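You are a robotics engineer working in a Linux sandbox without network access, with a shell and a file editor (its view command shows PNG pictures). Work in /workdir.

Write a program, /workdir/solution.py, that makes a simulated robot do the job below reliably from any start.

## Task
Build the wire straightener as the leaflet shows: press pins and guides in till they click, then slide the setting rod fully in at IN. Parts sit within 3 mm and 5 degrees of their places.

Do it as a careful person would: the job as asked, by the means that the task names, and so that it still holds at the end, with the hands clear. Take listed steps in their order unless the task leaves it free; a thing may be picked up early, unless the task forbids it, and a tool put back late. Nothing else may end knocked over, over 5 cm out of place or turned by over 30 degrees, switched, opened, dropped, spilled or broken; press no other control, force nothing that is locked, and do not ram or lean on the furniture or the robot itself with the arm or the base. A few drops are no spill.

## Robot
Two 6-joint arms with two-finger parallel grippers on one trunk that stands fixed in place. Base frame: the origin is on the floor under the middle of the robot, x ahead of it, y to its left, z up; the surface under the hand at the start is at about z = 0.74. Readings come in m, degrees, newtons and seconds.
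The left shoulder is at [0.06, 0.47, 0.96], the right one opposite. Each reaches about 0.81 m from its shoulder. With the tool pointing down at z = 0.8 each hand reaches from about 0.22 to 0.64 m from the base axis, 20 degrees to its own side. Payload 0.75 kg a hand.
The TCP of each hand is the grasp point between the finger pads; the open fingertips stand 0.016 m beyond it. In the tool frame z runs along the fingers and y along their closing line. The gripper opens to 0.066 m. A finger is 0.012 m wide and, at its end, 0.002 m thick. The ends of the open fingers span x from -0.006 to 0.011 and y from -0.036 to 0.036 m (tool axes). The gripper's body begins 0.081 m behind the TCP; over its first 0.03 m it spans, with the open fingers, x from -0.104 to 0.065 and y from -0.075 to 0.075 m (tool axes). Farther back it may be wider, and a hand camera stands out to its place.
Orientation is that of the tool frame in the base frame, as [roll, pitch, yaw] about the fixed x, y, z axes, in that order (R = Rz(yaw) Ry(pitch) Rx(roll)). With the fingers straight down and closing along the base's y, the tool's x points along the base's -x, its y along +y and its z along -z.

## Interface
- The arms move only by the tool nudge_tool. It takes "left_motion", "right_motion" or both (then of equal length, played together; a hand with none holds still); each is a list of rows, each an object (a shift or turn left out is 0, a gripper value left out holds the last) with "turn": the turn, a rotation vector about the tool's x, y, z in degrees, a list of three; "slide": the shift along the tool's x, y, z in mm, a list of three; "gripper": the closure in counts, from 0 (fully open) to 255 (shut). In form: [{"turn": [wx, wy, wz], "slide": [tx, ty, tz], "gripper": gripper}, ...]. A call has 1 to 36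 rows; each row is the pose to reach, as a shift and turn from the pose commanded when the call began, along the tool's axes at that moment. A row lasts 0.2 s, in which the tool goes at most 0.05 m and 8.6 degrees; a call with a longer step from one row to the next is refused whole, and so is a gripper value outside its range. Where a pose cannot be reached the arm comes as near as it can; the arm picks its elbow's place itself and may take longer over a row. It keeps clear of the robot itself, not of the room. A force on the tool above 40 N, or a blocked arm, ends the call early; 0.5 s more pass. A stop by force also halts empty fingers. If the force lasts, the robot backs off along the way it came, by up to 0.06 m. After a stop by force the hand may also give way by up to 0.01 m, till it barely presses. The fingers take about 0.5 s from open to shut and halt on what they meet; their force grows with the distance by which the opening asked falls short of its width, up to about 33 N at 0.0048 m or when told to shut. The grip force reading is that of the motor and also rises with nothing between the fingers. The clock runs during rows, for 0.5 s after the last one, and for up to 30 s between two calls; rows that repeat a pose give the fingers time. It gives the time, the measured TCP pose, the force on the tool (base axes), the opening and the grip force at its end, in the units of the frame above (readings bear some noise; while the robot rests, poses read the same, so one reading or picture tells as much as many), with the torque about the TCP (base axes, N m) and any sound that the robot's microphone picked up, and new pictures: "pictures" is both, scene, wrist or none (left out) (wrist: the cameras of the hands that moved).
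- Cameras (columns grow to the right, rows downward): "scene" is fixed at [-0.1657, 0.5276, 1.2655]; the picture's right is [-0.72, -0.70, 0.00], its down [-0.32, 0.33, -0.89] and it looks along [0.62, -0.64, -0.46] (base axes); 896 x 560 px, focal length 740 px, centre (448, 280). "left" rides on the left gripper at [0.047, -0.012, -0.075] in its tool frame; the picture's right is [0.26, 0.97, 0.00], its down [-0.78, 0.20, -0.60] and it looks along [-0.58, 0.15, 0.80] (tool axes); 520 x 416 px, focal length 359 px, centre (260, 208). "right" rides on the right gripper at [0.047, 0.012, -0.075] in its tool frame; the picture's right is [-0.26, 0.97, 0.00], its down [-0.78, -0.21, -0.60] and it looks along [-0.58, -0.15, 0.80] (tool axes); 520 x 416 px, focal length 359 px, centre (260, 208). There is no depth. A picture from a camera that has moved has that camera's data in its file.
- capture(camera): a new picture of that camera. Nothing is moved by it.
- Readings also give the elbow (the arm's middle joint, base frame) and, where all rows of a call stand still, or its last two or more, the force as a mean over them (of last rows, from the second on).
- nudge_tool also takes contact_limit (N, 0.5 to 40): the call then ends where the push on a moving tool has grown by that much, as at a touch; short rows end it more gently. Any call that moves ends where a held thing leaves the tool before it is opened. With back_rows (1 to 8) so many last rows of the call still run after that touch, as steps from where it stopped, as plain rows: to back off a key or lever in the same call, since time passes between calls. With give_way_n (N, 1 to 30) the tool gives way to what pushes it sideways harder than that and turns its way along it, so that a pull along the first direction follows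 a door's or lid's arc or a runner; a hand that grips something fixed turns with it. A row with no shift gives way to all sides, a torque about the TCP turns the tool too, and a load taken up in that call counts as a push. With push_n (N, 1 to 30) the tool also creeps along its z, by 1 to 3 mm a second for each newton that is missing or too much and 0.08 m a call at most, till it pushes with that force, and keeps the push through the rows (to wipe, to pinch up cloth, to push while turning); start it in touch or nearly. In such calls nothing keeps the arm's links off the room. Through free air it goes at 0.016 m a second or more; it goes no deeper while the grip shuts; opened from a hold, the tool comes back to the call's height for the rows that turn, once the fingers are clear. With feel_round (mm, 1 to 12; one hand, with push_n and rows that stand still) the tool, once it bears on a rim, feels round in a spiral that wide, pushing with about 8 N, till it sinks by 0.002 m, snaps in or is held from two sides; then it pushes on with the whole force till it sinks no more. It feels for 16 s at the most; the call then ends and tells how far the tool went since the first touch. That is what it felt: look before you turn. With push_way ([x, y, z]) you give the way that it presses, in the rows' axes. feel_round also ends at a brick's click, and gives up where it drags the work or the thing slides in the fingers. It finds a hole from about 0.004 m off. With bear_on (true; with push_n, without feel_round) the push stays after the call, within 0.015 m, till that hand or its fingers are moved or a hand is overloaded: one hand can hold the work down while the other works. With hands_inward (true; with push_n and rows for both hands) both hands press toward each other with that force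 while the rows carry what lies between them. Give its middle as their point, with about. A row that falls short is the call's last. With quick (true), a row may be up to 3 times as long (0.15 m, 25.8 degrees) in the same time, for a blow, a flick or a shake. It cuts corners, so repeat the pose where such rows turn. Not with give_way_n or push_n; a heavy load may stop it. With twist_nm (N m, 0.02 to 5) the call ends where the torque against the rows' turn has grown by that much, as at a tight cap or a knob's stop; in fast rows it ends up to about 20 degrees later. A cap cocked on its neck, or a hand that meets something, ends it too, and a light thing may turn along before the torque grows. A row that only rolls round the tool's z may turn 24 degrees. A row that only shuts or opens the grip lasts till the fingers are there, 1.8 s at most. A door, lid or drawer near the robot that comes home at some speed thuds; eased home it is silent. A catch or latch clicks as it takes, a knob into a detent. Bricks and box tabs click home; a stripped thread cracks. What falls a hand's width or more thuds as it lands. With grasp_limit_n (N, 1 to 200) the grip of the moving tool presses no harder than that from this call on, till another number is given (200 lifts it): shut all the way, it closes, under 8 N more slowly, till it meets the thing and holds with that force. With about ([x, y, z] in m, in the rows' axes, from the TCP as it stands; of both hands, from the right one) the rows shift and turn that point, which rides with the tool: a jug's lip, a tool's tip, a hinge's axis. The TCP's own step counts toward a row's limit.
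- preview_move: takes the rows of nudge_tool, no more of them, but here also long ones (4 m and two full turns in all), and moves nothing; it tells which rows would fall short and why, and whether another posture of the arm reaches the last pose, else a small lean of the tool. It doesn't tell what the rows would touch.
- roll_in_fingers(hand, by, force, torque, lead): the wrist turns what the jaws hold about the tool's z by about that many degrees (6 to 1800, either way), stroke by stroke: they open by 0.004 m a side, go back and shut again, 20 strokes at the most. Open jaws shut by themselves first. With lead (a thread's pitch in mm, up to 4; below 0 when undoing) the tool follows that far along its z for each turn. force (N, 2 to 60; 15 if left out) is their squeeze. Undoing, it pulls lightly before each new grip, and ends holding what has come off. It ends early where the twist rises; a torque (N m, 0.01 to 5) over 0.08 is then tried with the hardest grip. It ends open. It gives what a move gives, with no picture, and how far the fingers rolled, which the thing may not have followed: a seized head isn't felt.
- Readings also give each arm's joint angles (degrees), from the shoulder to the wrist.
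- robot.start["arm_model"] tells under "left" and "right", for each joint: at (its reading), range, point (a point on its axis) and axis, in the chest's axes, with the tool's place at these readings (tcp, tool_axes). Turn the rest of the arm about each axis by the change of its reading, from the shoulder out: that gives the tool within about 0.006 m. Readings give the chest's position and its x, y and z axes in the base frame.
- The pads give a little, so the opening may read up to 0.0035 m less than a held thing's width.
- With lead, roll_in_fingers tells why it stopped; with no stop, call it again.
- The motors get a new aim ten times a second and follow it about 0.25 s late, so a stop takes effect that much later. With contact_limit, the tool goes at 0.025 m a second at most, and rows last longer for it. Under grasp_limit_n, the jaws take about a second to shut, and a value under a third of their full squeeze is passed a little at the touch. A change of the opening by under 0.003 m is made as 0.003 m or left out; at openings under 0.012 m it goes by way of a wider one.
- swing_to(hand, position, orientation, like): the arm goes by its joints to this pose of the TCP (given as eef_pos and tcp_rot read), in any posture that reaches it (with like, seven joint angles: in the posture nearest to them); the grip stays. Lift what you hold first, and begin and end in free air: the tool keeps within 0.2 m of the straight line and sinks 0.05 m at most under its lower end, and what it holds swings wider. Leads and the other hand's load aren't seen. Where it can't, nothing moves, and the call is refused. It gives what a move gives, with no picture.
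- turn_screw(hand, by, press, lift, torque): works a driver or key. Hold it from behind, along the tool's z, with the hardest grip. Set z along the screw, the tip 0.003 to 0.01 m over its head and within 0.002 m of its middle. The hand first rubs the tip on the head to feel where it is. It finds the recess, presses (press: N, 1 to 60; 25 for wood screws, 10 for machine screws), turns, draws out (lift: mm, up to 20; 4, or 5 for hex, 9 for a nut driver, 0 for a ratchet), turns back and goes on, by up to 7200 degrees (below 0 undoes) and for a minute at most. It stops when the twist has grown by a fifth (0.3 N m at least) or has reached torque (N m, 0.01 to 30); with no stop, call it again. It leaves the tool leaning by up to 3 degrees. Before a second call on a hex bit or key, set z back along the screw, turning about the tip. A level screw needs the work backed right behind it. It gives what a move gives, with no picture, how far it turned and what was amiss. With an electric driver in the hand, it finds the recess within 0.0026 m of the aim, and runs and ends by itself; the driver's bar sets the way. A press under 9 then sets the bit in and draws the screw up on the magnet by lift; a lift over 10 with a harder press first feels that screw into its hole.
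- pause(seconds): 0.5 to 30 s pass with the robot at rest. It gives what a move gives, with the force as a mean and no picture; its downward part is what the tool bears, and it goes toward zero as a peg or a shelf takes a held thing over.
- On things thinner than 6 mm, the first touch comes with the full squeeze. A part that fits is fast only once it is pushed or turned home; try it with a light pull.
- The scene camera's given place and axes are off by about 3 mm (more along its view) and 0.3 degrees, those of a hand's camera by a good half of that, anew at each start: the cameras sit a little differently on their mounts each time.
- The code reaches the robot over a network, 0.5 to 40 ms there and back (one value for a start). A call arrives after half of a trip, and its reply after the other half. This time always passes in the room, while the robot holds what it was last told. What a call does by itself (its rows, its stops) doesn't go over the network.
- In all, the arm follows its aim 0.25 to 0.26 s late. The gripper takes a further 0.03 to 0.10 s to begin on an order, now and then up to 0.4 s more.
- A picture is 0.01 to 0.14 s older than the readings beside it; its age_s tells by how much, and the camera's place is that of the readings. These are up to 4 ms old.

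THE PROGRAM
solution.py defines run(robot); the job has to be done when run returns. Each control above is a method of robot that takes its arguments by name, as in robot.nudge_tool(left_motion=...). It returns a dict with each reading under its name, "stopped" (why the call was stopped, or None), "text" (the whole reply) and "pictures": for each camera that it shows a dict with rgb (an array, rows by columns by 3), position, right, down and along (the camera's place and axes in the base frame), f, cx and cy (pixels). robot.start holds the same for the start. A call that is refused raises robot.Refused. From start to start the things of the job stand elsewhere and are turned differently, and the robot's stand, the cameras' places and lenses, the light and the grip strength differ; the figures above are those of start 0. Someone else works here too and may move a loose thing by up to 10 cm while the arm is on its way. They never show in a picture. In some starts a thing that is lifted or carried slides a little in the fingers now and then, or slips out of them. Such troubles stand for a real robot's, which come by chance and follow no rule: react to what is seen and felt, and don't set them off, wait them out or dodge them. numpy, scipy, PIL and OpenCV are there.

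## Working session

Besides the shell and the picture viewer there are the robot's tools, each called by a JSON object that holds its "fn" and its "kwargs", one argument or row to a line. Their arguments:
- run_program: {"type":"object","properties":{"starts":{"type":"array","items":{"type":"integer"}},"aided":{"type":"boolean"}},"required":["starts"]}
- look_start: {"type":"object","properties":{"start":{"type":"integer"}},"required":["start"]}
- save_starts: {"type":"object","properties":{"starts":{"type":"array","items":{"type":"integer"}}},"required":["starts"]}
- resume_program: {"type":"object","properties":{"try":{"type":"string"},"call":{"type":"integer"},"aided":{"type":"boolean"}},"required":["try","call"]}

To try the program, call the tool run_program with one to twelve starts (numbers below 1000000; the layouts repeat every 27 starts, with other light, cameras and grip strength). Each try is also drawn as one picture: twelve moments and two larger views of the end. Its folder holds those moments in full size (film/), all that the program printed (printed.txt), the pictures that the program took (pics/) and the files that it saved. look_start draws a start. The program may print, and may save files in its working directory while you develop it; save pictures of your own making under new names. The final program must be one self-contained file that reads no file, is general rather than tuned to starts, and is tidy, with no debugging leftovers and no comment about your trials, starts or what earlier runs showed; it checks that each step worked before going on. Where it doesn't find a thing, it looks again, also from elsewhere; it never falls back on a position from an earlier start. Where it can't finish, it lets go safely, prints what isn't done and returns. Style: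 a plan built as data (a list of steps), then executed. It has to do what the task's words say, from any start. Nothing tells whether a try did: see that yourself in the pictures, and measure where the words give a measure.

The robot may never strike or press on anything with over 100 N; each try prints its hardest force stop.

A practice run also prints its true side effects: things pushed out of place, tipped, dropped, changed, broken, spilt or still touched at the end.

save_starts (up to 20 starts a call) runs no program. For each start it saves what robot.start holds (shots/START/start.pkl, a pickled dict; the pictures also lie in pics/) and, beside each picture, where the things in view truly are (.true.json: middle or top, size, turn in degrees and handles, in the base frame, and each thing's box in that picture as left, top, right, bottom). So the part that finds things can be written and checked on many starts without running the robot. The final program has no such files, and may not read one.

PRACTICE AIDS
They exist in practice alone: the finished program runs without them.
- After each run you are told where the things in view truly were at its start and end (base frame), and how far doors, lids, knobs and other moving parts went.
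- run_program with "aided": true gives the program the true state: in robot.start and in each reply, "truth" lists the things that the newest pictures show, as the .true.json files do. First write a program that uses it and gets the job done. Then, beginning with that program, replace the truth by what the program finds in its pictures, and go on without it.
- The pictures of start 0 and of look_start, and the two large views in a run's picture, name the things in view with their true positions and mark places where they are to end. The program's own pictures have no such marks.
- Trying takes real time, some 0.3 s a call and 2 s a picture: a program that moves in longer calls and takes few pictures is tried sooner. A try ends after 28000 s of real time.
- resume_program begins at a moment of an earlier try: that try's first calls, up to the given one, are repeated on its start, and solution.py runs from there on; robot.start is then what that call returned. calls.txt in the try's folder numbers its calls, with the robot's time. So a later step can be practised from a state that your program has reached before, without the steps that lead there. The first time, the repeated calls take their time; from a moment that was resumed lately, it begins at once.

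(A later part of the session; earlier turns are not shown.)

```bash
cd /workdir; cat src/h_find.py src/f_motion.py
```

```text
# ------------------------------------------------------------------ finding things

KIT = {ROD: 1, BUSH: 5, GUIDE: 2, ROLLER: 5, PIN: 5}
LYING, LEANING = (1.5, 1.5, 0.3, 0.7, 0.7, 4), (1.5, 1.5, 1.5, 7, 7, 5)   # spreads about a first guess


def best_views(views, point, others, count):
    """The nearest, steepest views that show a point."""
    probes = point + lattice((-8, 8), (-8, 8), (4,))
    views = sorted(views, key=lambda view: length(view.eye - point) / view.focal / (0.6 + unit(view.eye - point)[Z]))
    return list(islice((view for view in views if view.shows(probes, others).sum() >= 3), count))


@cache
def sketch(model, direction):
    """Some of a small model's edges as seen from a direction, and how many each stands for."""
    edges = model.outline(250.0 * unit(np.array(direction, float)))
    thinning = 1 + len(edges) // 40
    return edges[::thinning], thinning


def scan(model, poses, offsets, views, slack):
    """How well the model's edges agree with the views at each pose, shifted by each offset."""
    total, count = 0.0, 0
    middle = place_of(poses).mean(0)
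    for view in views:
        eyes = carry(invert(poses), view.eye[None])[:, 0]
        sketches = [sketch(model, tuple(direction)) for direction in np.rint(6 * unit(eyes))]
        points, tangents = map(np.vstack, zip(*(posed(pose, edges) for pose, (edges, _) in zip(poses, sketches))))
        pixels, normals = (array.astype(np.float32) for array in view.normals(points, tangents))
        shifts = (view.project(middle + offsets) - view.project(middle[None])).astype(np.float32)
        sizes, weights = np.array([(len(edges), thinning) for edges, thinning in sketches]).T
        scores = view.agreement(pixels + shifts[:, None], normals, slack * view.focal / length(view.eye - middle))
        total += np.add.reduceat(scores, np.cumsum(sizes) - sizes, axis=1) * weights
        count += sizes * weights
    return ((total - 0.1 * count) / np.sqrt(count)).T


def painted(seen, model):
    """How much the paints seen in several views are a model's; other foreign ones count a little."""
    worth = np.array([0] + [1.0 if paint in model.paints else 0.0 if paint in ("bench", "blue") else 0.25
                            for paint in PAINTS], np.float32)
    return worth[seen].sum(0) / ((seen > 0).sum(0, np.float32) + 1.0)


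def square(reach, step):
    steps = np.arange(-(reach // step), reach // step + 1) * step
    return lattice(steps, steps, [0])


class Scene:
    """What stands and lies where."""

    def __init__(self, trays):
        self.trays = [Thing(model, pose) for model, pose in zip(TRAYS, trays)]
        self.middle = place_of(trays).mean(0) * [1, 1, 0] + BENCH * UP
        self.station = self.leaflet = self.stand = self.bed = None
        self.loose = []
        self.fitted = {}      # seat -> the part that stands in it
        self.seated = set()   # the seats whose part is at home

    def work(self):
        """The bed with what stands in it."""
        return [self.bed, *self.fitted.values()]

    def furniture(self):
        """What stands on the bench and has to stay where it is."""
        return self.trays + [self.leaflet, self.stand]

    def things(self):
        known = [self.station] + self.furniture() + self.work() + self.loose
        return [thing for thing in known if thing is not None]

    def firm(self):
        """The bed with the parts whose place in it is certain."""
        return [self.bed, *(thing for seat, thing in self.fitted.items() if seat in self.seated)]

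    def assembly(self):
        return Assembly([Thing(thing.model, invert(self.bed.pose) @ thing.pose) for thing in self.firm()])

    def put(self, seat, height):
        """Notes how far from home the part in a seat stands; None if it is at home."""
        self.fitted[seat].pose = self.bed.pose @ seat.pose @ shift(z=height or 0.0)
        self.seated = self.seated | {seat} if height is None else self.seated - {seat}

    def left(self, seat):
        """How far from home the part in a seat stands."""
        return seat.stance(invert(self.bed.pose) @ self.fitted[seat].pose)[0]

    def move_bed(self, pose):
        """Puts the bed, level on the bench, and its parts at another place on the map."""
        before, self.bed.pose = self.bed.pose, flat_pose(*place_of(pose)[:2], BED_TOP, heading(pose[:3, X]))
        for thing in self.fitted.values():
            thing.pose = self.bed.pose @ invert(before) @ thing.pose

    def imagined(self, bed):
        """The scene as it would be with the bed at another pose and no part left lying about."""
        scene = copy(self)
        scene.loose, scene.bed = [], copy(self.bed)
        scene.fitted = {seat: copy(thing) for seat, thing in self.fitted.items()}
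        scene.move_bed(bed)
        return scene

    def forget(self, thing):
        self.loose = [other for other in self.loose if other is not thing]
        self.fitted = {seat: other for seat, other in self.fitted.items() if other is not thing}
        self.seated &= set(self.fitted)

    def solids(self, *without):
        return [solid for thing in self.things() if thing not in without for solid in thing.solids] + [TRUNK]

    def near(self, point, reach, *without):
        return [solid for solid in self.solids(*without) if solid.distance(point) < reach]

    def ground(self, points):
        """The height of the top that a part would lie on at each point."""
        heights = np.full(points.shape[:-1], BENCH)
        for thing in self.trays + [self.stand, self.bed]:
            if thing is not None:
                top = thing.solids[0].corners[:, Z].max()
                over = thing.solids[0].distance(points * [1, 1, 0] + (top - 1) * UP) < 0
                heights[over] = np.maximum(heights[over], top)
        return heights

    def clearance(self, thing):
        """How far a part is above the top that it would lie on."""
        return carry(thing.pose, thing.model.shape.points)[:, Z].min() - self.ground(thing.place[None])[0]

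    def ours(self, points, margin):
        """Which points lie over this station's part of the bench, by a margin."""
        level = points * [1, 1, 0] + BENCH * UP
        x, y, _ = np.moveaxis(carry(invert(self.station.pose), level), -1, 0)
        return ((x > margin) & (x < 500 - margin) & (y < -margin) & (y > -650 + max(margin, 0))
                & (self.leaflet.solids[0].distance(level) > max(margin, 3.0)))

    def find_furniture(self, model, views, offset, reach, yaws):
        """The bench or the leaflet, which stand somewhere about the trays."""
        poses, offsets = flat_pose(*(self.middle + offset), yaws), square(reach, 5.0)
        others = self.solids()
        scores = np.zeros((len(poses), len(offsets)))
        for view in views:
            edges = sighted(model, poses[len(poses) // 2], view, others)[::2]
            for score, pose in zip(scores, poses):
                points, tangents = posed(pose, edges)
                score += view.agreement(view.project(points + offsets[:, None]),
                                        view.normals(points, tangents)[1], 6.0).sum(-1)
        i, j = np.unravel_index(scores.argmax(), scores.shape)
        found = fit(model, moved(poses[i], offsets[j]), views, (4, 4, 0, 0, 0, 1), others, draws=300)
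        return Thing(model, found.pose) if found.support > 0.4 else None

    def find_block(self, model, views, z, looks=None):
        """The bed or the rod's stand, by its paint and by its outline, or that of `looks`."""
        grid = Grid(self.middle[X] + np.array([-170, 170]), self.middle[Y] + np.array([-260, 260]), 4.0, 110.0)
        corners = model.solids[0].corners
        points = grid.points(z + corners[:, Z].max())
        share = painted(np.array([view.paint_at(points) for view in views]), model)
        for tray in self.trays:
            share[tray.solids[0].distance(points * [1, 1, 0] + (BENCH + 8) * UP) < 4] = 0.0
        half = corners.max(0)
        inside = lattice(np.linspace(-1, 1, 15) * (half[X] - 4), np.linspace(-1, 1, 5) * (half[Y] - 4), [0])
        around = rectangle(0, 0, 0, half[X] + 7, half[Y] + 7, 14)[:, :3]
        weights = np.concatenate([np.ones(len(inside)), -np.ones(len(around))])
        _, (x, y, yaw) = grid.match(share, np.vstack([inside, around]), np.arange(0.0, 180.0, 3.0), weights)
        others = self.near(np.array([x, y, BENCH]), 150.0, self.stand, *self.work())
        views = best_views(views, np.array([x, y, BED_TOP + 10]), others, 6)
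        found = max((fit(looks or model, flat_pose(x, y, z, yaw + turned), views, (4, 4, 0, 0, 0, 2), others, draws=400)
                     for turned in (0, 180)), key=lambda found: found.merit)
        return Thing(model, found.pose) if found.support > 0.4 else None

    def find_rod(self, views):
        """Looks for the rod in the forks of its stand."""
        views = best_views(views, self.stand.place + 30.0 * UP, (), 8)
        found = max((fit(ROD, self.stand.pose @ flat_pose(0, 0, 30, yaw) @ shift(x=96) @ turn(Y, 90), views,
                         (6, 0.5, 0.3, 0, 0.1, 0.3), self.stand.solids, self.stand.pose, 300) for yaw in (0, 180)),
                    key=lambda found: found.merit)
        handle = painted(np.array([view.paint_at(carry(found.pose, ROD.core)) for view in views]), ROD)
        if found.support > ROD.support and handle.mean() > 0.4:
            self.loose.append(Thing(ROD, found.pose))

    def refind_bed(self, views):
        """Looks for the bed with its parts, first where it was; tells whether it was seen."""
        others = self.solids(*self.firm())
        found = fit(self.assembly(), self.bed.pose, best_views(views, self.bed.place + 30.0 * UP, others, 4),
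                    (6, 6, 0.5, 0.1, 0.1, 3), others, draws=1500)
        log('  refind bed', untwist(invert(self.bed.pose) @ found.pose), '%.2f %d' % (found.support, found.count))  #DBG
        bed = found if found.support > 0.5 else self.find_block(BED, views, BED_TOP, self.assembly())
        if bed:
            self.move_bed(bed.pose)
        return bed is not None

    def weed(self, views):
        """Strikes loose parts off the map that the pictures show not to be there."""
        for thing in self.loose:
            others = self.near(thing.place, 120.0, thing)
            found = fit(thing.model, thing.pose, best_views(views, thing.place, others, 3), LYING, others, draws=120)
            if found.count > 60 and found.support < thing.model.support - 0.12:
                log('  weeded', thing.model.name, thing.place, '%.2f %d' % (found.support, found.count))  #DBG
                self.forget(thing)

    def missing(self, model):
        return max(0, KIT[model] - sum(thing.model is model for thing in self.things()))


class Search:
    """Finds missing parts in the colours that nothing on the map accounts for."""

    def __init__(self, scene, views, middle, reach, hunch=0.0):
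        """Searches within `reach` of the middle, which itself has the promise `hunch` whatever its colours."""
        self.scene, self.views = scene, views
        grid = Grid(middle[X] + np.array([-1, 1]) * min(reach, 280), middle[Y] + np.array([-reach, reach]), 3.0, 0)
        self.floor = grid.points(0.0)
        self.floor[..., Z] = scene.ground(self.floor)
        self.points = self.floor + np.array([6.0, 15.0, 26.0])[:, None, None, None] * UP
        self.open = scene.ours(self.floor, -5.0)
        self.hunches = np.maximum(hunch * (length((self.floor - middle)[..., :2]) < 25.0),
                                  0.22 * (self.floor[..., Z] == BED_TOP))
        self.seen = np.array([view.paint_at(self.points) for view in views])
        for view, seen in zip(views, self.seen):
            foreign = seen > PAINT_NUMBERS["blue"]
            behind = self.behind(view, self.points[foreign])
            seen[foreign] *= scene.ours(behind, 2.0) & ~scene.bed.solids[0].hides(view.eye, behind, 1.5)
        for thing in scene.things():
            if thing.model in KIT:
                self.account_for(thing)

    @staticmethod
    def behind(view, points):
        """Where the rays through points meet the bench."""
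        return view.eye + (points - view.eye) * (BENCH - view.eye[Z]) / (points - view.eye)[:, Z:]

    def account_for(self, thing):
        for solid in thing.solids:
            self.open &= solid.distance(self.floor * [1, 1, 0] + solid.centre[Z] * UP) > 4.0
            near = length(self.floor - solid.centre) < solid.radius + 45.0
            for view, seen in zip(self.views, self.seen):
                foreign = near & (seen > PAINT_NUMBERS["blue"])
                if foreign.any():
                    seen[foreign] *= ~solid.hides(view.eye, self.behind(view, self.points[foreign]), 2.5)

    def promise(self, model):
        """How much each place looks like a kind of part."""
        share = np.max([blur(layer, 1.2) for layer in painted(self.seen, model)], 0)
        return np.maximum(share, self.hunches) * self.open

    def identify(self, models, point, leaning):
        """The kind and pose of a part near a point that best explain the pictures."""
        others = self.scene.near(point, 70.0)
        views, offsets = best_views(self.views, point, others, 5), square(15, 3.0)
        grounds = np.unique(self.scene.ground(point + square(24, 8.0)))
        guesses = []
        for model in models if views else ():
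            step = np.degrees(4.0 / max(length(model.shape.points).max(), 15.0))
            for (height, tilt, roll, period), ground in product(model.leanings if leaning else model.rests, grounds):
                yaws = np.linspace(0, period, int(np.ceil(period / step)), endpoint=False)
                poses = flat_pose(point[X], point[Y], ground + height, yaws) @ turn(Y, tilt) @ turn(Z, roll)
                scores = scan(model, poses, offsets, views[:3], 2.0)
                i, j = np.unravel_index(scores.argmax(), scores.shape)
                guesses.append((scores[i, j], model, moved(poses[i], offsets[j])))
        guesses.sort(key=lambda guess: -guess[0])
        best = None, Fit(None, 0.0, 0)
        for score, model, pose in guesses[:3 + leaning]:
            if score > max(0.8 * guesses[0][0], 1.0):
                found = fit_part(model, pose, views, LEANING if leaning else LYING, others, draws=120 + 200 * leaning)
                colour = painted(np.array([view.paint_at(carry(found.pose, model.core)) for view in views]), model)
                if found.count > 60 and colour.mean() > 0.2 and found.merit > best[1].merit:
                    best = model, found
        return best

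    def adopt(self, model, pose):
        rivals = [solid for thing in self.scene.things() if thing.model in KIT for solid in thing.solids]
        if self.scene.missing(model) > 0 and all(solid.distance(place_of(pose)) > 3.0 for solid in rivals):
            self.scene.loose.append(Thing(model, pose))
            self.account_for(self.scene.loose[-1])
            return True
        return False

    def run(self, patience=40):
        """Puts what it finds on the map, trying the most promising places first."""
        doubtful, promises = [], {}
        while len(doubtful) < patience:
            promises = promises or {model: self.promise(model) for model in KIT if self.scene.missing(model)}
            if not promises:
                break
            promise = np.max(list(promises.values()), 0) * self.open
            cell = np.unravel_index(promise.argmax(), promise.shape)
            if promise[cell] < 0.2:
                break
            point = self.floor[cell] + 10.0 * UP
            self.open &= length(self.floor - self.floor[cell]) > 14.0
            models = [model for model in promises if promises[model][cell] > 0.6 * promise[cell]]
            model, found = self.identify(models, point, False)
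            if promise[cell] > 0.55 and (model is None or found.support < model.support + 0.15):
                other, leaning = self.identify(models, point, True)
                if leaning.support > found.support + 0.07:
                    model, found = other, leaning
            log('   search',point,'%.2f'%promise[cell],model and model.name,'%.2f %d'%(found.support,found.count))  #DBG
            if model and found.support > model.support + 0.05 and self.adopt(model, found.pose):
                promises = {}
            else:
                doubtful.append((model, found))
        for model, found in sorted(doubtful, key=lambda pair: -pair[1].merit):
            if model and found.support > model.support:
                self.adopt(model, found.pose)


# ------------------------------------------------------------------ motion

REST = np.array([0.0, 1.0, 0.35, 0.0, 0.1, 0.0])       # a joint rests this far past its command
DRAG = np.array([0.13, 0.8, 0.35, 0.22, 0.22, 0.25])   # and trails by this much when it moves
STIFFNESS = np.array([1.5, 4.7, 5.0, 0.175, 2.0, 0.18])    # N m per degree
MOST_TRIM = np.maximum(1.5 / STIFFNESS, 0.5)
MOST_PULL = 28.0
SHOULDER = np.eye(6)[1]
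ROW_SHIFT, ROW_TURN, CALL_ROWS = 48.0, 8.3, 36


def strides(poses):
    """The share of the longest allowed row that each step between poses takes."""
    steps = untwist(invert(poses[:-1]) @ poses[1:])
    return np.maximum(length(steps[:, :3]) / ROW_SHIFT, length(steps[:, 3:]) / ROW_TURN)


def resampled(path, places):
    """Postures at fractional places along a list of postures."""
    return np.stack([np.interp(places, np.arange(len(path)), column) for column in np.transpose(path)], -1)


def densely(path, count=12):
    return resampled(path, np.linspace(0, len(path) - 1, count * (len(path) - 1) + 1))


def yielding(arm, point, force):
    """How far the joints fall behind their commands while a point of the tool exerts a force."""
    return force @ arm.speeds(point) * np.degrees(0.001) / STIFFNESS


class Rig:
    """The robot's controls, driven by joint angles with their sag and friction allowed for."""

    def __init__(self, robot):
        self.robot = robot
        self.arms = [Arm(hand, robot.start) for hand in ("left", "right")]
        self.working = self.arms[0]   # the arm that moved last
        self.clicks = 0               # of parts going home, less those of parts coming out again
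        self.note(robot.start)

    def hear(self, reply):
        sounds = " ".join(text for text in reply.get("text", "").splitlines() if text.startswith("heard"))
        self.clicks += sounds.count("snap") - sounds.count("pop")
        return reply

    def note(self, reply):
        self.hear(reply)
        self.reply = reply  #DBG
        for arm in self.arms:
            arm.joints = arm.nominal_joints(read_pose(reply, arm.hand))
            arm.opening = 1000.0 * reply[arm.hand + "_gripper_width"]
        return reply

    def call(self, control, **arguments):
        try:
            return self.note(control(**arguments))
        except self.robot.Refused as refusal:
            raise Setback(str(refusal)) from refusal

    def swing(self, arm, q):
        """Goes through free air to a posture, which also makes the command known again."""
        pose = arm.nominal(q - REST)
        angles = Rotation.from_matrix(pose[:3, :3]).as_euler("xyz", degrees=True)
        self.call(self.robot.swing_to, hand=arm.hand, position=(place_of(pose) / 1000.0).tolist(),
                  orientation=angles.tolist(), like=np.insert(q - REST, 2, 0.0).tolist())
        arm.command, arm.reckoned = q - REST, 0

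    def resync(self, arm):
        """Sets the command anew where it may have drifted from what was reckoned."""
        if arm.reckoned > 8:
            with suppress(Setback):
                self.swing(arm, arm.joints)

    def play(self, arm, commands, opening=None, picture=False):
        """Sends joint commands, one to a row."""
        self.working = arm
        for first in range(0, len(commands), CALL_ROWS):
            chunk = commands[first:first + CALL_ROWS]
            steps = untwist(invert(arm.nominal(arm.command)) @ arm.nominal(chunk))
            rows = [{"slide": step[:3].tolist(), "turn": step[3:].tolist()} for step in steps]
            if opening is not None:
                for row in rows:
                    row["gripper"] = int(round(255 * np.clip(1 - opening / OPEN, 0, 1)))
            pictures = "wrist" if picture and first + CALL_ROWS >= len(commands) else "none"
            reply = self.call(self.robot.nudge_tool, pictures=pictures, **{arm.hand + "_motion": rows})
            if reply["stopped"] or "out of reach" in reply["text"]:
                arm.command, arm.reckoned = arm.joints.copy(), np.inf
                raise Setback(reply["stopped"] or "the %s arm fell short" % arm.hand)
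            arm.command, arm.reckoned = chunk[-1].copy(), arm.reckoned + 1
        return reply

    def steer(self, arm, commands, pace=1.0, rests=0, **options):
        """Plays a way of joint commands, starting and ending gently."""
        if np.isnan(commands).any():
            raise Setback("out of reach")
        way = densely(np.vstack([arm.command, commands]), 8)
        along = np.concatenate([[0], np.cumsum(strides(arm.nominal(way)) + 1e-6)])
        count = int(np.ceil(along[-1] / (0.95 * pace) + 0.8))
        speeds = np.minimum(1.0, 0.6 * np.minimum(np.arange(count) + 1, count - np.arange(count)))
        places = np.interp(np.cumsum(speeds) / speeds.sum() * along[-1], along, np.arange(len(way)))
        return self.play(arm, resampled(way, np.append(places, [len(way)] * rests)), **options)

    def follow(self, arm, path, trim=0.0, **options):
        """Moves along a list of postures."""
        way = densely(np.vstack([arm.joints, path]), 4)
        direction = np.clip(np.diff(way, axis=0) * 4 / 0.3, -1, 1)
        return self.steer(arm, way[1:] - REST + DRAG * direction + trim, **options)

    def glide(self, arm, pose, pace=0.3, **options):
        """Moves the tool along a straight line."""
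        start = arm.tool()
        path = arm.joints_for(start @ twist(np.linspace(0.25, 1, 4)[:, None] * untwist(invert(start) @ pose)))
        return self.follow(arm, path, pace=pace, **options)

    def track(self, arm, poses, trim=0.0):
        """Glides from pose to pose, making up on each leg for what the last one missed; gives that trim."""
        for pose in poses:
            self.glide(arm, pose, 0.15, trim=trim)
            trim = np.clip(trim + 0.6 * (arm.joints_for(pose) - arm.joints), -MOST_TRIM - 0.6 * SHOULDER, MOST_TRIM)
            log('    track', (invert(pose) @ arm.tool() @ shift(3, 0, 10))[:3, 3] - [3, 0, 10], trim, self.reply[arm.hand + '_ft_force'])  #DBG
        return trim

    def creep(self, arm, change):
        """Turns joints by small angles, first taking up the play that their friction leaves."""
        lag, edge = arm.joints - arm.command - REST, -DRAG * np.sign(change)
        step = np.where(lag * edge > 0, change, change + lag - 0.7 * edge)
        self.steer(arm, arm.command + np.where(change == 0, 0.0, step))

    def settle(self, arm, pose, point, tolerance, rounds=4):
        """Corrects till a point of the tool is within a tolerance of its goal; gives the miss in tool axes."""
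        for left in range(rounds, -1, -1):
            miss = carry(invert(pose), arm.point(point)[None])[0] - point
            log('    settle', miss)  #DBG
            if not left or (abs(miss) < tolerance).all() or length(miss) > 9.0:
                return miss
            change = arm.joints_for(pose) - arm.joints
            self.creep(arm, change * (abs(change) * np.maximum(length(arm.speeds(point).T), 0.5) > 0.4))

    def hover(self, arm, pose, point):
        """Goes to the posture for a pose, with the shoulder holding a point of the tool a little above it."""
        q = arm.joints_for(pose)
        q[1] += 10.0 / arm.speeds(point)[Z, 1]
        self.follow(arm, q[None], pace=0.15)

    def aim(self, arm, pose, point, tolerance):
        """Brings a hovering point of the tool onto the arc along which the shoulder lowers it to its goal."""
        for _ in range(12):
            speeds = arm.speeds(point)
            arc = speeds[:, 1] / speeds[Z, 1]
            miss = carry(pose, point[None])[0] - arm.point(point)
            level, aside = (speeds - np.outer(arc, speeds[Z]))[:2], (miss - arc * miss[Z])[:2]
            change = (arm.joints_for(pose) - arm.joints) * (1 - SHOULDER)
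            log('    aim', aside, '%.1f %.1f' % (miss[Z], abs(change).max()))  #DBG
            if miss[Z] > -1.8:
                change = SHOULDER * (5.0 + miss[Z]) / speeds[Z, 1]
            elif length(aside) > 2.5 or abs(change).max() > 1.8:
                change[1] = max(0.0, 4.0 + miss[Z] - speeds[Z] @ change) / speeds[Z, 1]
            elif length(aside) > tolerance:
                effort, change = np.array([3, 0, 3, 1, 1]), np.zeros(6)
                pair = min(([3, 4], [0, 4], [2, 3], [0, 2]),
                           key=lambda pair: length(np.linalg.lstsq(level[:, pair], aside)[0] * effort[pair]))
                change[pair] = np.linalg.lstsq(level[:, pair], aside)[0]
            else:
                return
            self.creep(arm, change * (abs(change) * np.maximum(length(speeds.T), 1.0) > 0.25))

    def sink(self, arm, point, height):
        """Lowers a point of the tool by the shoulder alone, till it is down to a height or bears lightly."""
        command = arm.joints - REST
        command[1] = max(command[1], arm.command[1])
        for _ in range(18):
            self.play(arm, command + np.outer([0.11, 0.22], SHOULDER))
            command = arm.command
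            left, lag = arm.point(point)[Z] - height, command[1] + REST[1] - DRAG[1] - arm.joints[1]
            log('    sink %.1f lag %.2f' % (left, lag))  #DBG
            if left < 0.0 or lag > (0.2 if left < 5.0 else 0.5):
                break

    def push(self, arm, pose, point, force):
        """Presses down with a point of the tool, which is held up at about the given pose."""
        q, lower = arm.joints_for(moved(pose, np.outer([0, -8], UP)))
        friction = 0.8 * DRAG * np.clip((lower - q) / 0.4, -1, 1)
        self.steer(arm, q - REST + yielding(arm, point, -force * UP) + friction, pace=0.2)

    def bear_down(self, arm, pose, point, depth, forces):
        """Takes a point of the tool straight down from a pose, harder as it stalls; gives how far it sank.

        Ends at the depth, at a click, or where the point slides off to one side.
        """
        start, clicks, forces = carry(pose, point[None])[0], self.clicks, list(forces)
        gone = arm.point(point) - start
        while forces and 0.5 - gone[Z] < depth and length(gone[:2]) < 6.0 and self.clicks == clicks:
            self.push(arm, moved(pose, max(gone[Z] - 3.0, -depth) * UP), point, forces[0])
            before, gone = gone, arm.point(point) - start
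            log('    bear', forces[0], gone, self.reply[arm.hand + '_ft_force'])  #DBG
            if before[Z] - gone[Z] < 0.8:
                forces.pop(0)
        return -gone[Z]

    def drag(self, arm, poses, point):
        """Draws something heavy along level poses, pulling harder while it trails; tells whether it came along."""
        goals = carry(poses, point[None])[:, 0]
        way = unit(goals[-1] - arm.point(point))
        pull = 5.0 * way
        for q, goal in zip(arm.joints_for(poses), goals):
            while length(pull) < MOST_PULL:
                self.follow(arm, q[None], yielding(arm, point, pull), pace=0.15)
                miss = (goal - arm.point(point)) * [1, 1, 0]
                log('    drag', miss, pull, self.reply[arm.hand + '_ft_force'], q - arm.joints, '%.1f' % (goal - arm.point(point))[Z])  #DBG
                pull = pull + 0.2 * miss
                if miss @ way < 5.0:
                    break
        return length(pull) < MOST_PULL

    def relax(self, arm):
        """Takes the strain out of the joints, so that the hand stays put when it lets go."""
        self.steer(arm, arm.joints - REST + 0.3 * DRAG * SHOULDER)

    def grip(self, arm, opening):
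        """Opens or shuts the fingers and waits for them."""
        if abs(arm.opening - opening) > 1.5:
            self.play(arm, arm.command[None], opening)

    def capture(self, camera):
        return self.hear(self.robot.capture(camera=camera))

    def hand_view(self, arm, reply=None):
        """The picture of a hand's camera, from a reply or taken anew."""
        reply = reply or self.capture(arm.hand)
        return self.framed(View(reply["pictures"][arm.hand], arm.camera(), arm))

    def scene_view(self, pose, reply=None):
        reply = reply or self.capture("scene")
        return self.framed(View(reply["pictures"]["scene"], pose))

    def framed(self, view):
        for arm in self.arms:
            solids = arm.solids()
            view.blockers += solids[:4] if arm is view.arm else solids
        return view
```

```bash
cd /workdir; cat src/i_grips.py
```

```text
# ------------------------------------------------------------------ seats and grips

@dataclass(eq=False)
class Seat:
    """A place in the bed, which its part enters against the place's z."""
    model: Model
    pose: np.ndarray
    depth: float          # from where the part first meets the seat
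    bite: float           # how far it has to sink from there to be caught
    way: tuple            # distances from home at which the hand holds the part; at the first it lets go
    leeway: float         # up to which distance from home a part counts as being there
    under: object = None  # the seat that has to be filled before

    @property
    def clicks(self):
        return self.model in (PIN, GUIDE)

    @property
    def lift(self):
        return 20.0 + self.depth * self.pose[Z, Z]

    def stance(self, pose):
        """A part's distance from home, its miss at the seat's mouth and its tilt, from its pose in the bed."""
        local = invert(self.pose) @ pose
        mouth = self.model.shape.points[:, Z].min() + self.depth
        crossing = place_of(local) + local[:3, Z] * (mouth - local[Z, 3]) / local[Z, Z]
        return local[Z, 3], length(crossing[:2]), angle_between(local[:3, Z], UP)


BUSHES = [Seat(BUSH, shift(x, y, 6.0), 4.0, 2.4, (0.0,), 2.2) for x, y in HOLES]
ROLLERS = [Seat(ROLLER, bush.pose @ shift(z=1.5), 16.0, 3.4, (2.0,), 2.8, bush) for bush in BUSHES]
PINS = [Seat(PIN, roller.under.pose, 30.0, 3.4, (9.0,), 1.8, roller) for roller in ROLLERS]
GUIDES = [Seat(GUIDE, shift(x, 0.0, 3.0), 10.0, 5.0, (3.5,), 1.2) for x in SLOTS]
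WIRE_PATH = Seat(ROD, shift(-100.0, 0.0, 7.5) @ turn(Y, -90), 178.0, 6.0, (42.0, 100.0, 156.0, 212.0), 2.0)


@dataclass
class Grips:
    """Poses of the tool in a part's frame, and the turns that leave the part looking the same."""
    poses: np.ndarray
    widths: np.ndarray
    worth: np.ndarray
    seating: np.ndarray   # what a grip is worth for setting the part into the bed
    symmetries: np.ndarray


# Where a part may sit on the pads (tool x and z), and what that is worth.
PAD_PLACES = np.array([(3, 10, 0), (3, 12, -0.6), (3, 13.5, -1.0), (-0.5, 12, -2.5), (6.5, 12, -2.5)])
PAD = np.array([3.0, 0.0, 10.0])
FINGERTIP = lattice((-2.0, 8.5), (-2.0, 2.0), (16.0,))
NO = -np.inf
LIFT = 30.0
AWKWARD = 4.0   # with no better grip at a seat, the bed is moved

# Levels of care: the least worth of a grip, and the margin to obstacles (mm) and to the joints' ends (degrees).
CHOOSY, MAKESHIFT, TIGHT = (-1.5, 1.5), (NO, 1.5), (NO, -0.5)
SPARE_ROOM = lattice((-3, 3), (-3, 3), (-3,))   # round a grip on a part that a nudge could send off the bench


def pinches(width, frame=np.eye(4), tilts=range(-180, 180, 15), worth=0.0, best=None):
    """Grips that close along the frame's y; with a best tilt they serve for seating too."""
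    tilt, place = combinations(tilts, range(len(PAD_PLACES)))
    x, z, firmness = PAD_PLACES[place].T
    seating = np.full(len(tilt), NO) if best is None else worth + firmness - abs(tilt - best) / 25.0
    return [frame @ turn(Y, 180 - tilt) @ shift(-x, 0.0, -z), np.full(len(tilt), width), worth + firmness, seating]


def from_above(width, lowest, frame=np.eye(4), worth=0.0):
    """Grips for seating, which keep the fingertips at a height in the part's frame."""
    poses, *rest = pinches(width, frame, range(-55, 61, 5), worth, 0.0)
    return [shift(z=lowest - carry(poses, FINGERTIP)[..., Z].min(-1)) @ poses, *rest]


def grips(spin, flips, *families):
    spins, flip = combinations(np.arange(0, 360, spin), flips)
    return Grips(*map(np.concatenate, zip(*families)), turn(X, flip) @ turn(Z, spins))


ACROSS = (-120, -105, -90, -75, 75, 90, 105, 120)
ENDWISE = turn(X, 90)
GRIPS = {
    BUSH: grips(10, (0, 180), from_above(16, -2.5), from_above(16, 2.0, worth=-2),
                pinches(16, tilts=ACROSS), pinches(20, ENDWISE, [0])),
    ROLLER: grips(10, (0, 180), from_above(34, -6.5), pinches(34, tilts=ACROSS),
                  pinches(34, shift(z=5), range(-45, 46, 15), -2), pinches(15, ENDWISE @ shift(z=9), [0])),
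    PIN: grips(10, (0,), from_above(21.6, 10.5), pinches(21.6, shift(z=15), ACROSS),
               pinches(10, shift(z=-3), ACROSS + (-135, 135)), pinches(40, ENDWISE, [0]),
               pinches(10, shift(z=15) @ ENDWISE @ shift(z=11.5), [0], -2)),
    GUIDE: grips(180, (0,), pinches(26.4, ENDWISE), pinches(26.4, shift(y=4) @ ENDWISE, range(-175, 180, 10), -2), *[
        family for width, frame in ((17.6, turn(Z, 0)), (12, turn(Z, 90))) for family in (
            from_above(width, 1.0, frame), from_above(width, 5.0, frame, -2), pinches(width, frame),
            pinches(width, frame @ shift(z=7), worth=-2), pinches(width, frame @ shift(z=-7), worth=-2))]),
    ROD: grips(10, (0,), pinches(13, shift(z=3), range(-105, -34, 5), best=-65.0),
               pinches(13, tilts=range(-135, 136, 15)))}
SKEWS = shift(*PAD) @ twist(np.pad(lattice((0, -18, 18), [0], (0, -18, 18)), ((0, 0), (3, 0)))) @ shift(*-PAD)


def levelled(model, pose):
    """A round part's pose, spun so that its y is level."""
    if model is GUIDE:
        return pose
    axis = pose[:3, Z]
    return shift(*place_of(pose)) @ turn(Z, heading(axis)) @ turn(Y, angle_between(axis, UP))


def ease(arm, tools, lift, margin):
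    """How easily the arm takes each tool pose and lifts from it; NO where it cannot."""
    worth = np.where(tools[..., Z, Z] < -0.45, 3.0, NO)
    for rise in (0.0, lift):
        open_ = worth > NO
        q = arm.joints_for(moved(tools[open_], rise * UP))
        liking = np.minimum(arm.leeway(q) / 4, 3.0 - abs(q[:, 3]) / 40)   # the forearm's roll is soft
        worth[open_] = np.where(arm.can_take(q, margin), np.minimum(worth[open_], liking), NO)
    return worth


BED_ENDS = lattice(SLOTS, [0], [0])
BED_RIM = rectangle(0, 0, -17, 90, 36, 8)[:, :3]
SWAY = 64.0   # the radius of gyration of the bed's friction on the bench


def towed(bed, pivots, ways, legs=6):
    """The bed's poses while a point of it is drawn along a way, for several such; it swings in like a trailer."""
    poses, hinge = [], shift(*pivots.T)
    for _ in range(legs):
        swing = np.cross(place_of(bed @ hinge) - place_of(bed), ways / legs)[:, Z] / (SWAY ** 2 + length(pivots) ** 2)
        bed = moved(bed @ hinge @ turn(Z, np.degrees(swing)) @ invert(hinge), ways / legs)
        poses.append(bed)
    return np.stack(poses, 1)


def apart(bed, other):
    """How far the bed's ends are from where they are at another pose, as a root mean square."""
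    return length(length(carry(bed, BED_ENDS) - carry(other, BED_ENDS))) / np.sqrt(2)


def room_at(points, things):
    """For each set of points, how near it comes to some things."""
    gaps = [solid.distance(points).min(-1) for thing in things for solid in thing.solids]
    return np.min([np.full(points.shape[:-2], np.inf), *gaps], 0)


@dataclass
class Move:
    """One hand takes a part to a pose."""
    worth: float
    arm: Arm
    thing: Thing
    approach: np.ndarray   # the tool in the part's frame as the fingers shut
    held: np.ndarray       # the part in the tool's frame after that
    width: float
    stop: np.ndarray       # where the part is put down on its way; None if it goes into the bed


# ------------------------------------------------------------------ planning

class Planner:
    """Chooses parts, hands and grips."""

    def __init__(self, arms, scene):
        self.arms, self.scene = arms, scene
        self.least, self.margin = CHOOSY
        self.shunned = []   # arms with tool poses that led to a setback

    def rate(self, arm, tools, widths, obstacles, lift):
        """Ease of each tool pose plus the room that the hand has there; NO where it does not fit."""
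        worth = ease(arm, tools, lift, self.margin)
        widths = np.broadcast_to(widths, worth.shape)
        tests = (1.5, 4, self.margin, 0.8), (1.5, 12, NO, 0.4), (15, 4, self.margin, 0.2)
        for width in np.unique(widths):
            for rise, extra, least, weight in tests:
                chosen = (worth > NO) & (widths == width)
                gaps = arm.gaps(moved(tools[chosen], rise * UP), width + extra, obstacles, 5.0)
                worth[chosen] += np.where(gaps > least, weight * np.clip(gaps, 0, 5), NO)
        for pose in (pose for owner, pose in self.shunned if owner is arm):
            alike = tools[..., :3, Z] @ pose[:3, Z] + abs(tools[..., :3, Y] @ pose[:3, Y]) > 1.85
            worth[alike & (length(place_of(tools) - place_of(pose)) < 25)] -= 4.0 if self.least == NO else np.inf
        return worth

    def along(self, arm, way, local, widths, lift):
        """The worth of tool poses in a part's frame all along a way: its poses, each with the things to ignore."""
        worth = np.full(local.shape[:-2], np.inf)
        widths = np.broadcast_to(widths, worth.shape)
        for pose, *without in way:
            open_ = worth > NO
            obstacles = self.scene.near(place_of(pose), 200.0, *without)
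            worth[open_] = np.minimum(worth[open_], self.rate(arm, pose @ local[open_], widths[open_], obstacles, lift))
        return worth

    def options(self, arm, model, way, chosen=True, lift=LIFT, skew=np.eye(4), extra=0.0):
        """Each grip's worth on a part that goes a way, and the tool's pose in the part's frame."""
        table = GRIPS[model]
        local = table.symmetries @ table.poses[:, None] @ skew
        chosen = chosen & (table.worth > self.least)
        worth = np.full(local.shape[:2], NO)
        worth[chosen] = self.along(arm, way, local[chosen], table.widths[chosen, None] + extra, lift)
        return worth.max(1), local[np.arange(len(local)), worth.argmax(1)]

    def picks(self, thing):
        """For each arm, the options on a loose part; a guide also squares itself in fingers that come askew."""
        clearance = self.scene.clearance(thing)
        thing.pose = moved(levelled(thing.model, thing.pose), -clearance * (abs(clearance) < 2.5) * UP)
        way = [(thing.pose, thing)]
        if self.margin > 0 and self.scene.ground(thing.place[None])[0] == BENCH and not self.scene.ours(thing.place, 45):
            way += [(pose, thing, self.scene.station) for pose in moved(thing.pose, SPARE_ROOM)]
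        picks = {arm: self.options(arm, thing.model, way) for arm in self.arms}
        if thing.model is GUIDE and self.least == NO:
            for (arm, (worth, local)), skew in product(picks.items(), SKEWS[1:]):
                other, askew = self.options(arm, GUIDE, way, skew=skew, extra=4.0)
                better = other - 4.0 > worth
                worth[better], local[better] = other[better] - 4.0, askew[better]
        return picks

    def way_into(self, seat):
        rods = [thing for thing in self.scene.loose if thing.model is seat.model is ROD]
        return [(self.scene.bed.pose @ seat.pose @ shift(z=left), *rods) for left in seat.way]

    def seatings(self, seat):
        """For each arm, each grip's worth at a seat."""
        table, way = GRIPS[seat.model], self.way_into(seat)
        last, *without = way[0]
        gaps = seat.model.shape.gaps(last @ shift(z=np.arange(0, max(seat.way[-1], seat.depth) + 8, 8)),
                                     self.scene.solids(*self.scene.work(), *without))
        blocked = gaps.min() < (4.0 if seat.model is ROD else 0.5)
        chosen = (table.seating > NO) & (not blocked)
        return {arm: table.seating + self.options(arm, seat.model, way, chosen, seat.lift)[0] for arm in self.arms}

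    def direct(self, thing, picks, seatings, stop=None):
        moves, table = [], GRIPS[thing.model]
        for arm, (worth, local) in picks.items():
            best = np.argmax(worth + seatings[arm])
            moves.append(Move(worth[best] + seatings[arm][best], arm, thing, local[best],
                              invert(table.poses[best]), table.widths[best], stop))
        return max(moves, key=lambda move: move.worth)

    def delivery(self, arm, part, width, way, lift=LIFT):
        """The best turn of a part in hand, of those that leave it the same, for going a way; None if none does."""
        turns = GRIPS[part.model].symmetries
        for self.least, self.margin in (MAKESHIFT, TIGHT):
            worth = self.along(arm, way, turns @ invert(part.pose), width, lift)
            if worth.max() > NO:
                return turns[worth.argmax()]
        return None

    def free_spots(self, *without):
        """Level places with room around them, and how much."""
        scene = self.scene
        spots = scene.middle + lattice(np.arange(-200, 201, 10), np.arange(-300, 301, 10), [0])
        spots[:, Z] = scene.ground(spots)
        room = np.where(scene.ours(spots, 45.0) & np.isin(spots[:, Z], (BENCH, TRAY_TOP))
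                        & (scene.ground(spots[:, None] + square(24, 24)) == spots[:, Z:]).all(1), 60.0, 0.0)
        for solid in scene.solids(*without):
            higher = solid.corners[:, Z].max() > spots[:, Z] + 1
            room[higher] = np.minimum(room[higher], solid.distance(spots[higher] + 10 * UP))
        for socket in carry(scene.trays[1].pose, np.pad(PIN_SOCKETS, ((0, 0), (0, 1)))):
            room[length(spots - socket) < 30] = 0.0
        chosen = []
        for k in np.argsort(-room)[:np.count_nonzero(room > 26)]:
            if (length(spots[chosen] - spots[k]) > 35).all():
                chosen.append(k)
        return spots[chosen], room[chosen]

    def has_room(self, model, poses, *without):
        """Which poses leave a part clear of other things, all over one top and away from the bench's edge."""
        points = carry(poses, model.shape.points[::3])
        grounds = self.scene.ground(points)
        return ((grounds == grounds[:, :1]).all(-1) & self.scene.ours(points, 15.0).all(-1)
                & (model.shape.gaps(moved(poses, 3.0 * UP), self.scene.solids(*without), 2.0) > 1.0))

    def stops(self, model, spots, *without):
        """For each steady way to lie: that pose, level poses at the spots to carry it, and their spots."""
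        for height, tilt, roll, period in model.rests:
            if tilt != 180 and (model is not PIN or tilt):
                spot, yaw = combinations(np.arange(len(spots)), np.arange(0, period, 20))
                places = shift(*spots[spot].T) @ turn(Z, yaw)
                rest = shift(z=height) @ turn(Y, tilt) @ turn(Z, roll)
                fits = self.has_room(model, places @ rest, *without)
                yield rest, places[fits], spot[fits]

    def prospects(self, model, rest, stops, worths):
        """For each stop, roughly the best that some arm makes of it with the grips it may use."""
        table = GRIPS[model]
        floor = [box((-500, 500), (-500, 500), (-50, 0))]
        best = np.full(len(stops), NO)
        for arm, worth in worths.items():
            kinds, spins = combinations(np.flatnonzero(worth > NO), np.arange(len(table.symmetries)))
            tools = rest @ table.symmetries[spins] @ table.poses[kinds]
            fine = tools[:, Z, Z] < -0.45
            for width in np.unique(table.widths[kinds]):
                chosen = fine & (table.widths[kinds] == width)
                fine[chosen] = arm.gaps(tools[chosen], width + 8, floor, 1.0) > 0.3
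            ranked = np.flatnonzero(fine)[np.argsort(-worth[kinds[fine]])]
            ranked = ranked[::1 + len(ranked) * len(stops) // 30000]
            if ranked.size:
                ways = ease(arm, stops[:, None] @ tools[ranked], LIFT, self.margin) + worth[kinds[ranked]]
                best = np.maximum(best, ways.max(1))
        return best

    def by_way_of_stop(self, thing, picks, seatings=None):
        """The move to a place on the bench, from where the part can be seated if that is asked for."""
        model, table = thing.model, GRIPS[thing.model]
        spots, room = self.free_spots(thing)
        firsts = {arm: worth + table.worth for arm, (worth, _) in picks.items()}
        stops = []
        for rest, places, spot in self.stops(model, spots, thing):
            worth = self.prospects(model, rest, places, firsts) + room[spot] / 15
            worth -= length(spots[spot] - thing.place) / 200 + 5.0 * (model in (BUSH, ROLLER)) * (rest[Z, Z] < 0.5)
            if seatings is not None:
                fine = worth > NO
                worth[fine] += self.prospects(model, rest, places[fine], seatings)
            for k in np.unique(spot[worth > NO]):
                best = np.argmax(np.where(spot == k, worth, NO))
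                stops.append((worth[best], places[best] @ rest))
        moves = []
        for rough, stop in sorted(stops, key=lambda pair: -pair[0])[:12]:
            there = {arm: self.options(arm, model, [(stop, thing)], (firsts[arm] > NO) | (
                seatings is not None and seatings[arm] > NO)) for arm in self.arms}
            move = self.direct(thing, picks, {arm: table.worth + there[arm][0] for arm in self.arms}, stop)
            onward = 0.0 if seatings is None else self.direct(thing, there, seatings).worth
            move.worth = (move.worth + onward + rough) / 3
            moves += [move] if move.worth > NO else []
            if len(moves) == 3:
                break
        return max(moves, key=lambda move: move.worth, default=None)

    def toward(self, seat):
        """Moves that take a part to a seat: straight there, by one stop, by two."""
        seatings, table = self.seatings(seat), GRIPS[seat.model]
        if max(worth.max() for worth in seatings.values()) == NO:
            return
        picks = {thing: self.picks(thing) for thing in self.scene.loose if thing.model is seat.model}
        move = max((self.direct(thing, picks[thing], seatings) for thing in picks), key=lambda move: move.worth)
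        yield move if move.worth > NO else None
        firsts = {thing: max(worth.max() for worth, _ in picks[thing].values()) for thing in picks}
        things = [thing for thing in sorted(picks, key=firsts.get, reverse=True) if firsts[thing] > NO]
        for thing in things:
            yield self.by_way_of_stop(thing, picks[thing], seatings)
        steep = np.where(table.seating > table.worth - 1.85, table.worth, NO)
        for thing in things if self.least == NO else ():
            yield self.by_way_of_stop(thing, picks[thing], dict.fromkeys(self.arms, steep))

    def plan(self, seat):
        """The next move toward filling a seat, if need be one that takes another part out of the way."""
        wanted = np.array([thing.place for thing in self.scene.loose if thing.model is seat.model])
        if not len(wanted):
            raise Missing(self.scene.bed.place)
        strays = [thing for thing in self.scene.loose if thing.place[Z] > BED_TOP
                  and BED_TOP in self.scene.ground(carry(thing.pose, thing.model.core))]
        for self.least, self.margin in (CHOOSY, MAKESHIFT, TIGHT):
            moves = chain((self.by_way_of_stop(stray, self.picks(stray)) for stray in strays), self.toward(seat))
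            move = next(filter(None, moves), None)
            if move:
                return move
        for other in self.scene.loose:
            by_seat = length(place_of(self.scene.bed.pose @ seat.pose) - other.place) < 70
            by_part = other.model is not seat.model and length(wanted - other.place).min() < 70
            if other.model is not ROD and (by_seat or by_part):
                move = self.by_way_of_stop(other, self.picks(other))
                if move:
                    return move
        raise Setback("no grip takes a %s to its seat" % seat.model.name)

    def clearing(self):
        """A move for a part by the bed that no grip could take once the bed has filled up, or None."""
        scene, (self.least, self.margin) = self.scene, MAKESHIFT
        for thing in scene.loose:
            if thing.model is not ROD and scene.bed.solids[0].distance(thing.place) < 90:
                picks, fitted = self.picks(thing), scene.fitted
                scene.fitted = {seat: Thing(seat.model, scene.bed.pose @ seat.pose) for seat in BUSHES
                                + ROLLERS * (thing.model is not BUSH) + PINS * (thing.model in (PIN, GUIDE))}
                hemmed = max(worth.max() for worth, _ in self.picks(thing).values()) == NO
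                move = self.by_way_of_stop(thing, picks) if hemmed else None
                scene.fitted = fitted
                if move:
                    return move
        return None

    def any_stop(self, arm, part, width):
        """The nearest pose on the bench in which the hand can leave the part that it holds."""
        spots, _ = self.free_spots()
        as_held = shift(*-place_of(arm.tool() @ part.pose)) @ arm.tool() @ part.pose
        as_held = moved(as_held, -carry(as_held, part.model.shape.points)[:, Z].min() * UP)
        spots = spots[np.argsort(length(spots - arm.point(PAD)))]
        lying = [places @ rest for rest, places, _ in self.stops(part.model, spots)]
        as_held, turns = moved(as_held, spots), GRIPS[part.model].symmetries
        for drop, stops in product((0.0, 3.0, 6.0), lying + [as_held[self.has_room(part.model, as_held)]]):
            stops = moved(stops, drop * UP)
            for stop in stops[(ease(arm, stops[:, None] @ turns @ invert(part.pose), LIFT, 4.0) > NO).any(-1)][:40]:
                if self.delivery(arm, part, width, [(stop,)]) is not None:
                    return stop
        raise Setback("there is no place to put the %s down" % part.model.name)

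    def regrip(self, thing, way, arms):
        """The best grip of some arms on a part that stands in the bed, for taking it along a way."""
        table, (self.least, self.margin) = GRIPS[thing.model], MAKESHIFT
        picks = {arm: self.options(arm, thing.model, way, table.seating > NO, 20.0) for arm in arms}
        return self.direct(thing, picks, dict.fromkeys(self.arms, table.seating))

    def presser(self, seat):
        """The arm, the tool's pose and its point with which the shut fingertips best press a part toward home."""
        thing, (self.least, self.margin) = self.scene.fitted[seat], MAKESHIFT
        tilt, lean, spin = combinations(np.arange(0, 61, 10), np.arange(0, 360, 20), np.arange(0, 360, 20))
        local = turn(Z, lean) @ turn(Y, 180 - tilt) @ turn(Z, spin)
        heights = carry(local, FINGERTIP)[..., Z]
        low = np.exp(heights.min(-1, keepdims=True) - heights)
        tips = low @ FINGERTIP / low.sum(-1, keepdims=True)
        local = shift(z=seat.model.shape.points[:, Z].max()) @ local @ shift(*-tips.T)
        way, tools, worth = [(thing.pose, thing), (self.scene.bed.pose @ seat.pose, thing)], thing.pose @ local, []
        for arm in self.arms:
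            q = arm.joints_for(tools)
            twisting = np.cross(arm.frames(q)[1][:, :3, Z], tools[:, :3, Z]) @ thing.pose[:3, Z]   # the forearm's roll
            worth.append(self.along(arm, way, local, 0.0, LIFT) - tilt / 8
                         - np.nan_to_num(4.0 * abs(twisting) + abs(q - arm.joints).max(-1) / 100))
        if np.max(worth) == NO:
            raise Setback("the %s cannot be pressed" % thing.model.name)
        hand, best = divmod(np.argmax(worth), len(tools))
        return self.arms[hand], tools[best], tips[best]

    def awkward(self, seat, bed):
        """Whether a seat is hard to get at with the bed at a pose, even with no part lying about."""
        there = Planner(self.arms, self.scene.imagined(bed))
        there.shunned = self.shunned
        return max(worth.max() for worth in there.seatings(seat).values()) < AWKWARD

    def handy_pose(self):
        """The nearest pose for the bed, in the open between the trays, at which no empty seat is awkward."""
        scene = self.scene
        spots = scene.middle + lattice(np.arange(10, 80, 5), np.arange(-30, 31, 5), [12])
        room = room_at(spots[:, None], scene.furniture())
        x, y, _ = spots[np.argmax(np.minimum(room, 104) + 0.05 * room - 0.1 * spots[:, X])]
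        nearer, yaw = combinations((0, 20), (-90, -75, -105, 55, 70, 120))
        poses = flat_pose(x - nearer, y, BED_TOP, yaw)
        for pose in poses[np.argsort(apart(poses, scene.bed.pose) + 20.0 * (yaw > 0))]:
            if room_at(carry(pose, BED_RIM), scene.furniture()) > 10.0 and not any(
                    self.awkward(seat, pose) for seat in GUIDES + [WIRE_PATH] if seat not in scene.fitted):
                return pose
        return poses[0]

    def haul(self):
        """A grip on an end roller or its pin, and the bed's poses as it is drawn toward the handy pose; or None."""
        scene, goal = self.scene, self.handy_pose()
        end, hand, bearing, reach = combinations((0, -1), (0, 1), np.arange(0, 360, 15), (25, 45, 65))
        pivots = np.array([place_of(ROLLERS[k].pose) for k in end])
        beds = towed(scene.bed.pose, pivots, reach[:, None] * turn(Z, bearing)[:, :3, X])
        outward = heading(carry(scene.bed.pose, pivots) - np.array([arm.shoulder for arm in self.arms])[hand])
        strength = 1.0 - 0.8 * np.sin(np.radians(bearing - outward)) ** 4   # an arm is soft across its reach
        gains = strength * (apart(scene.bed.pose, goal) - apart(beds[:, -1], goal))
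        for things, loss in ((scene.furniture(), np.inf), (scene.loose, 6.0)):
            least = min(5.0, room_at(carry(scene.bed.pose, BED_RIM), things) - 0.5)
            gains[room_at(carry(beds, BED_RIM), things).min(-1) < least] -= loss
        for k in np.argsort(-gains)[:np.count_nonzero(gains > 1.5)]:
            for seat, least in ((ROLLERS[end[k]], 2.5), (PINS[end[k]], 1.0)):   # drawn low down, the bed tips less
                thing = scene.fitted[seat]
                way = [(thing.pose, thing)] + [(bed @ seat.pose, *scene.work()) for bed in beds[k]]
                move = self.regrip(thing, way, [self.arms[hand[k]]])
                if move.worth > least:
                    return move, beds[k]
        return None
```

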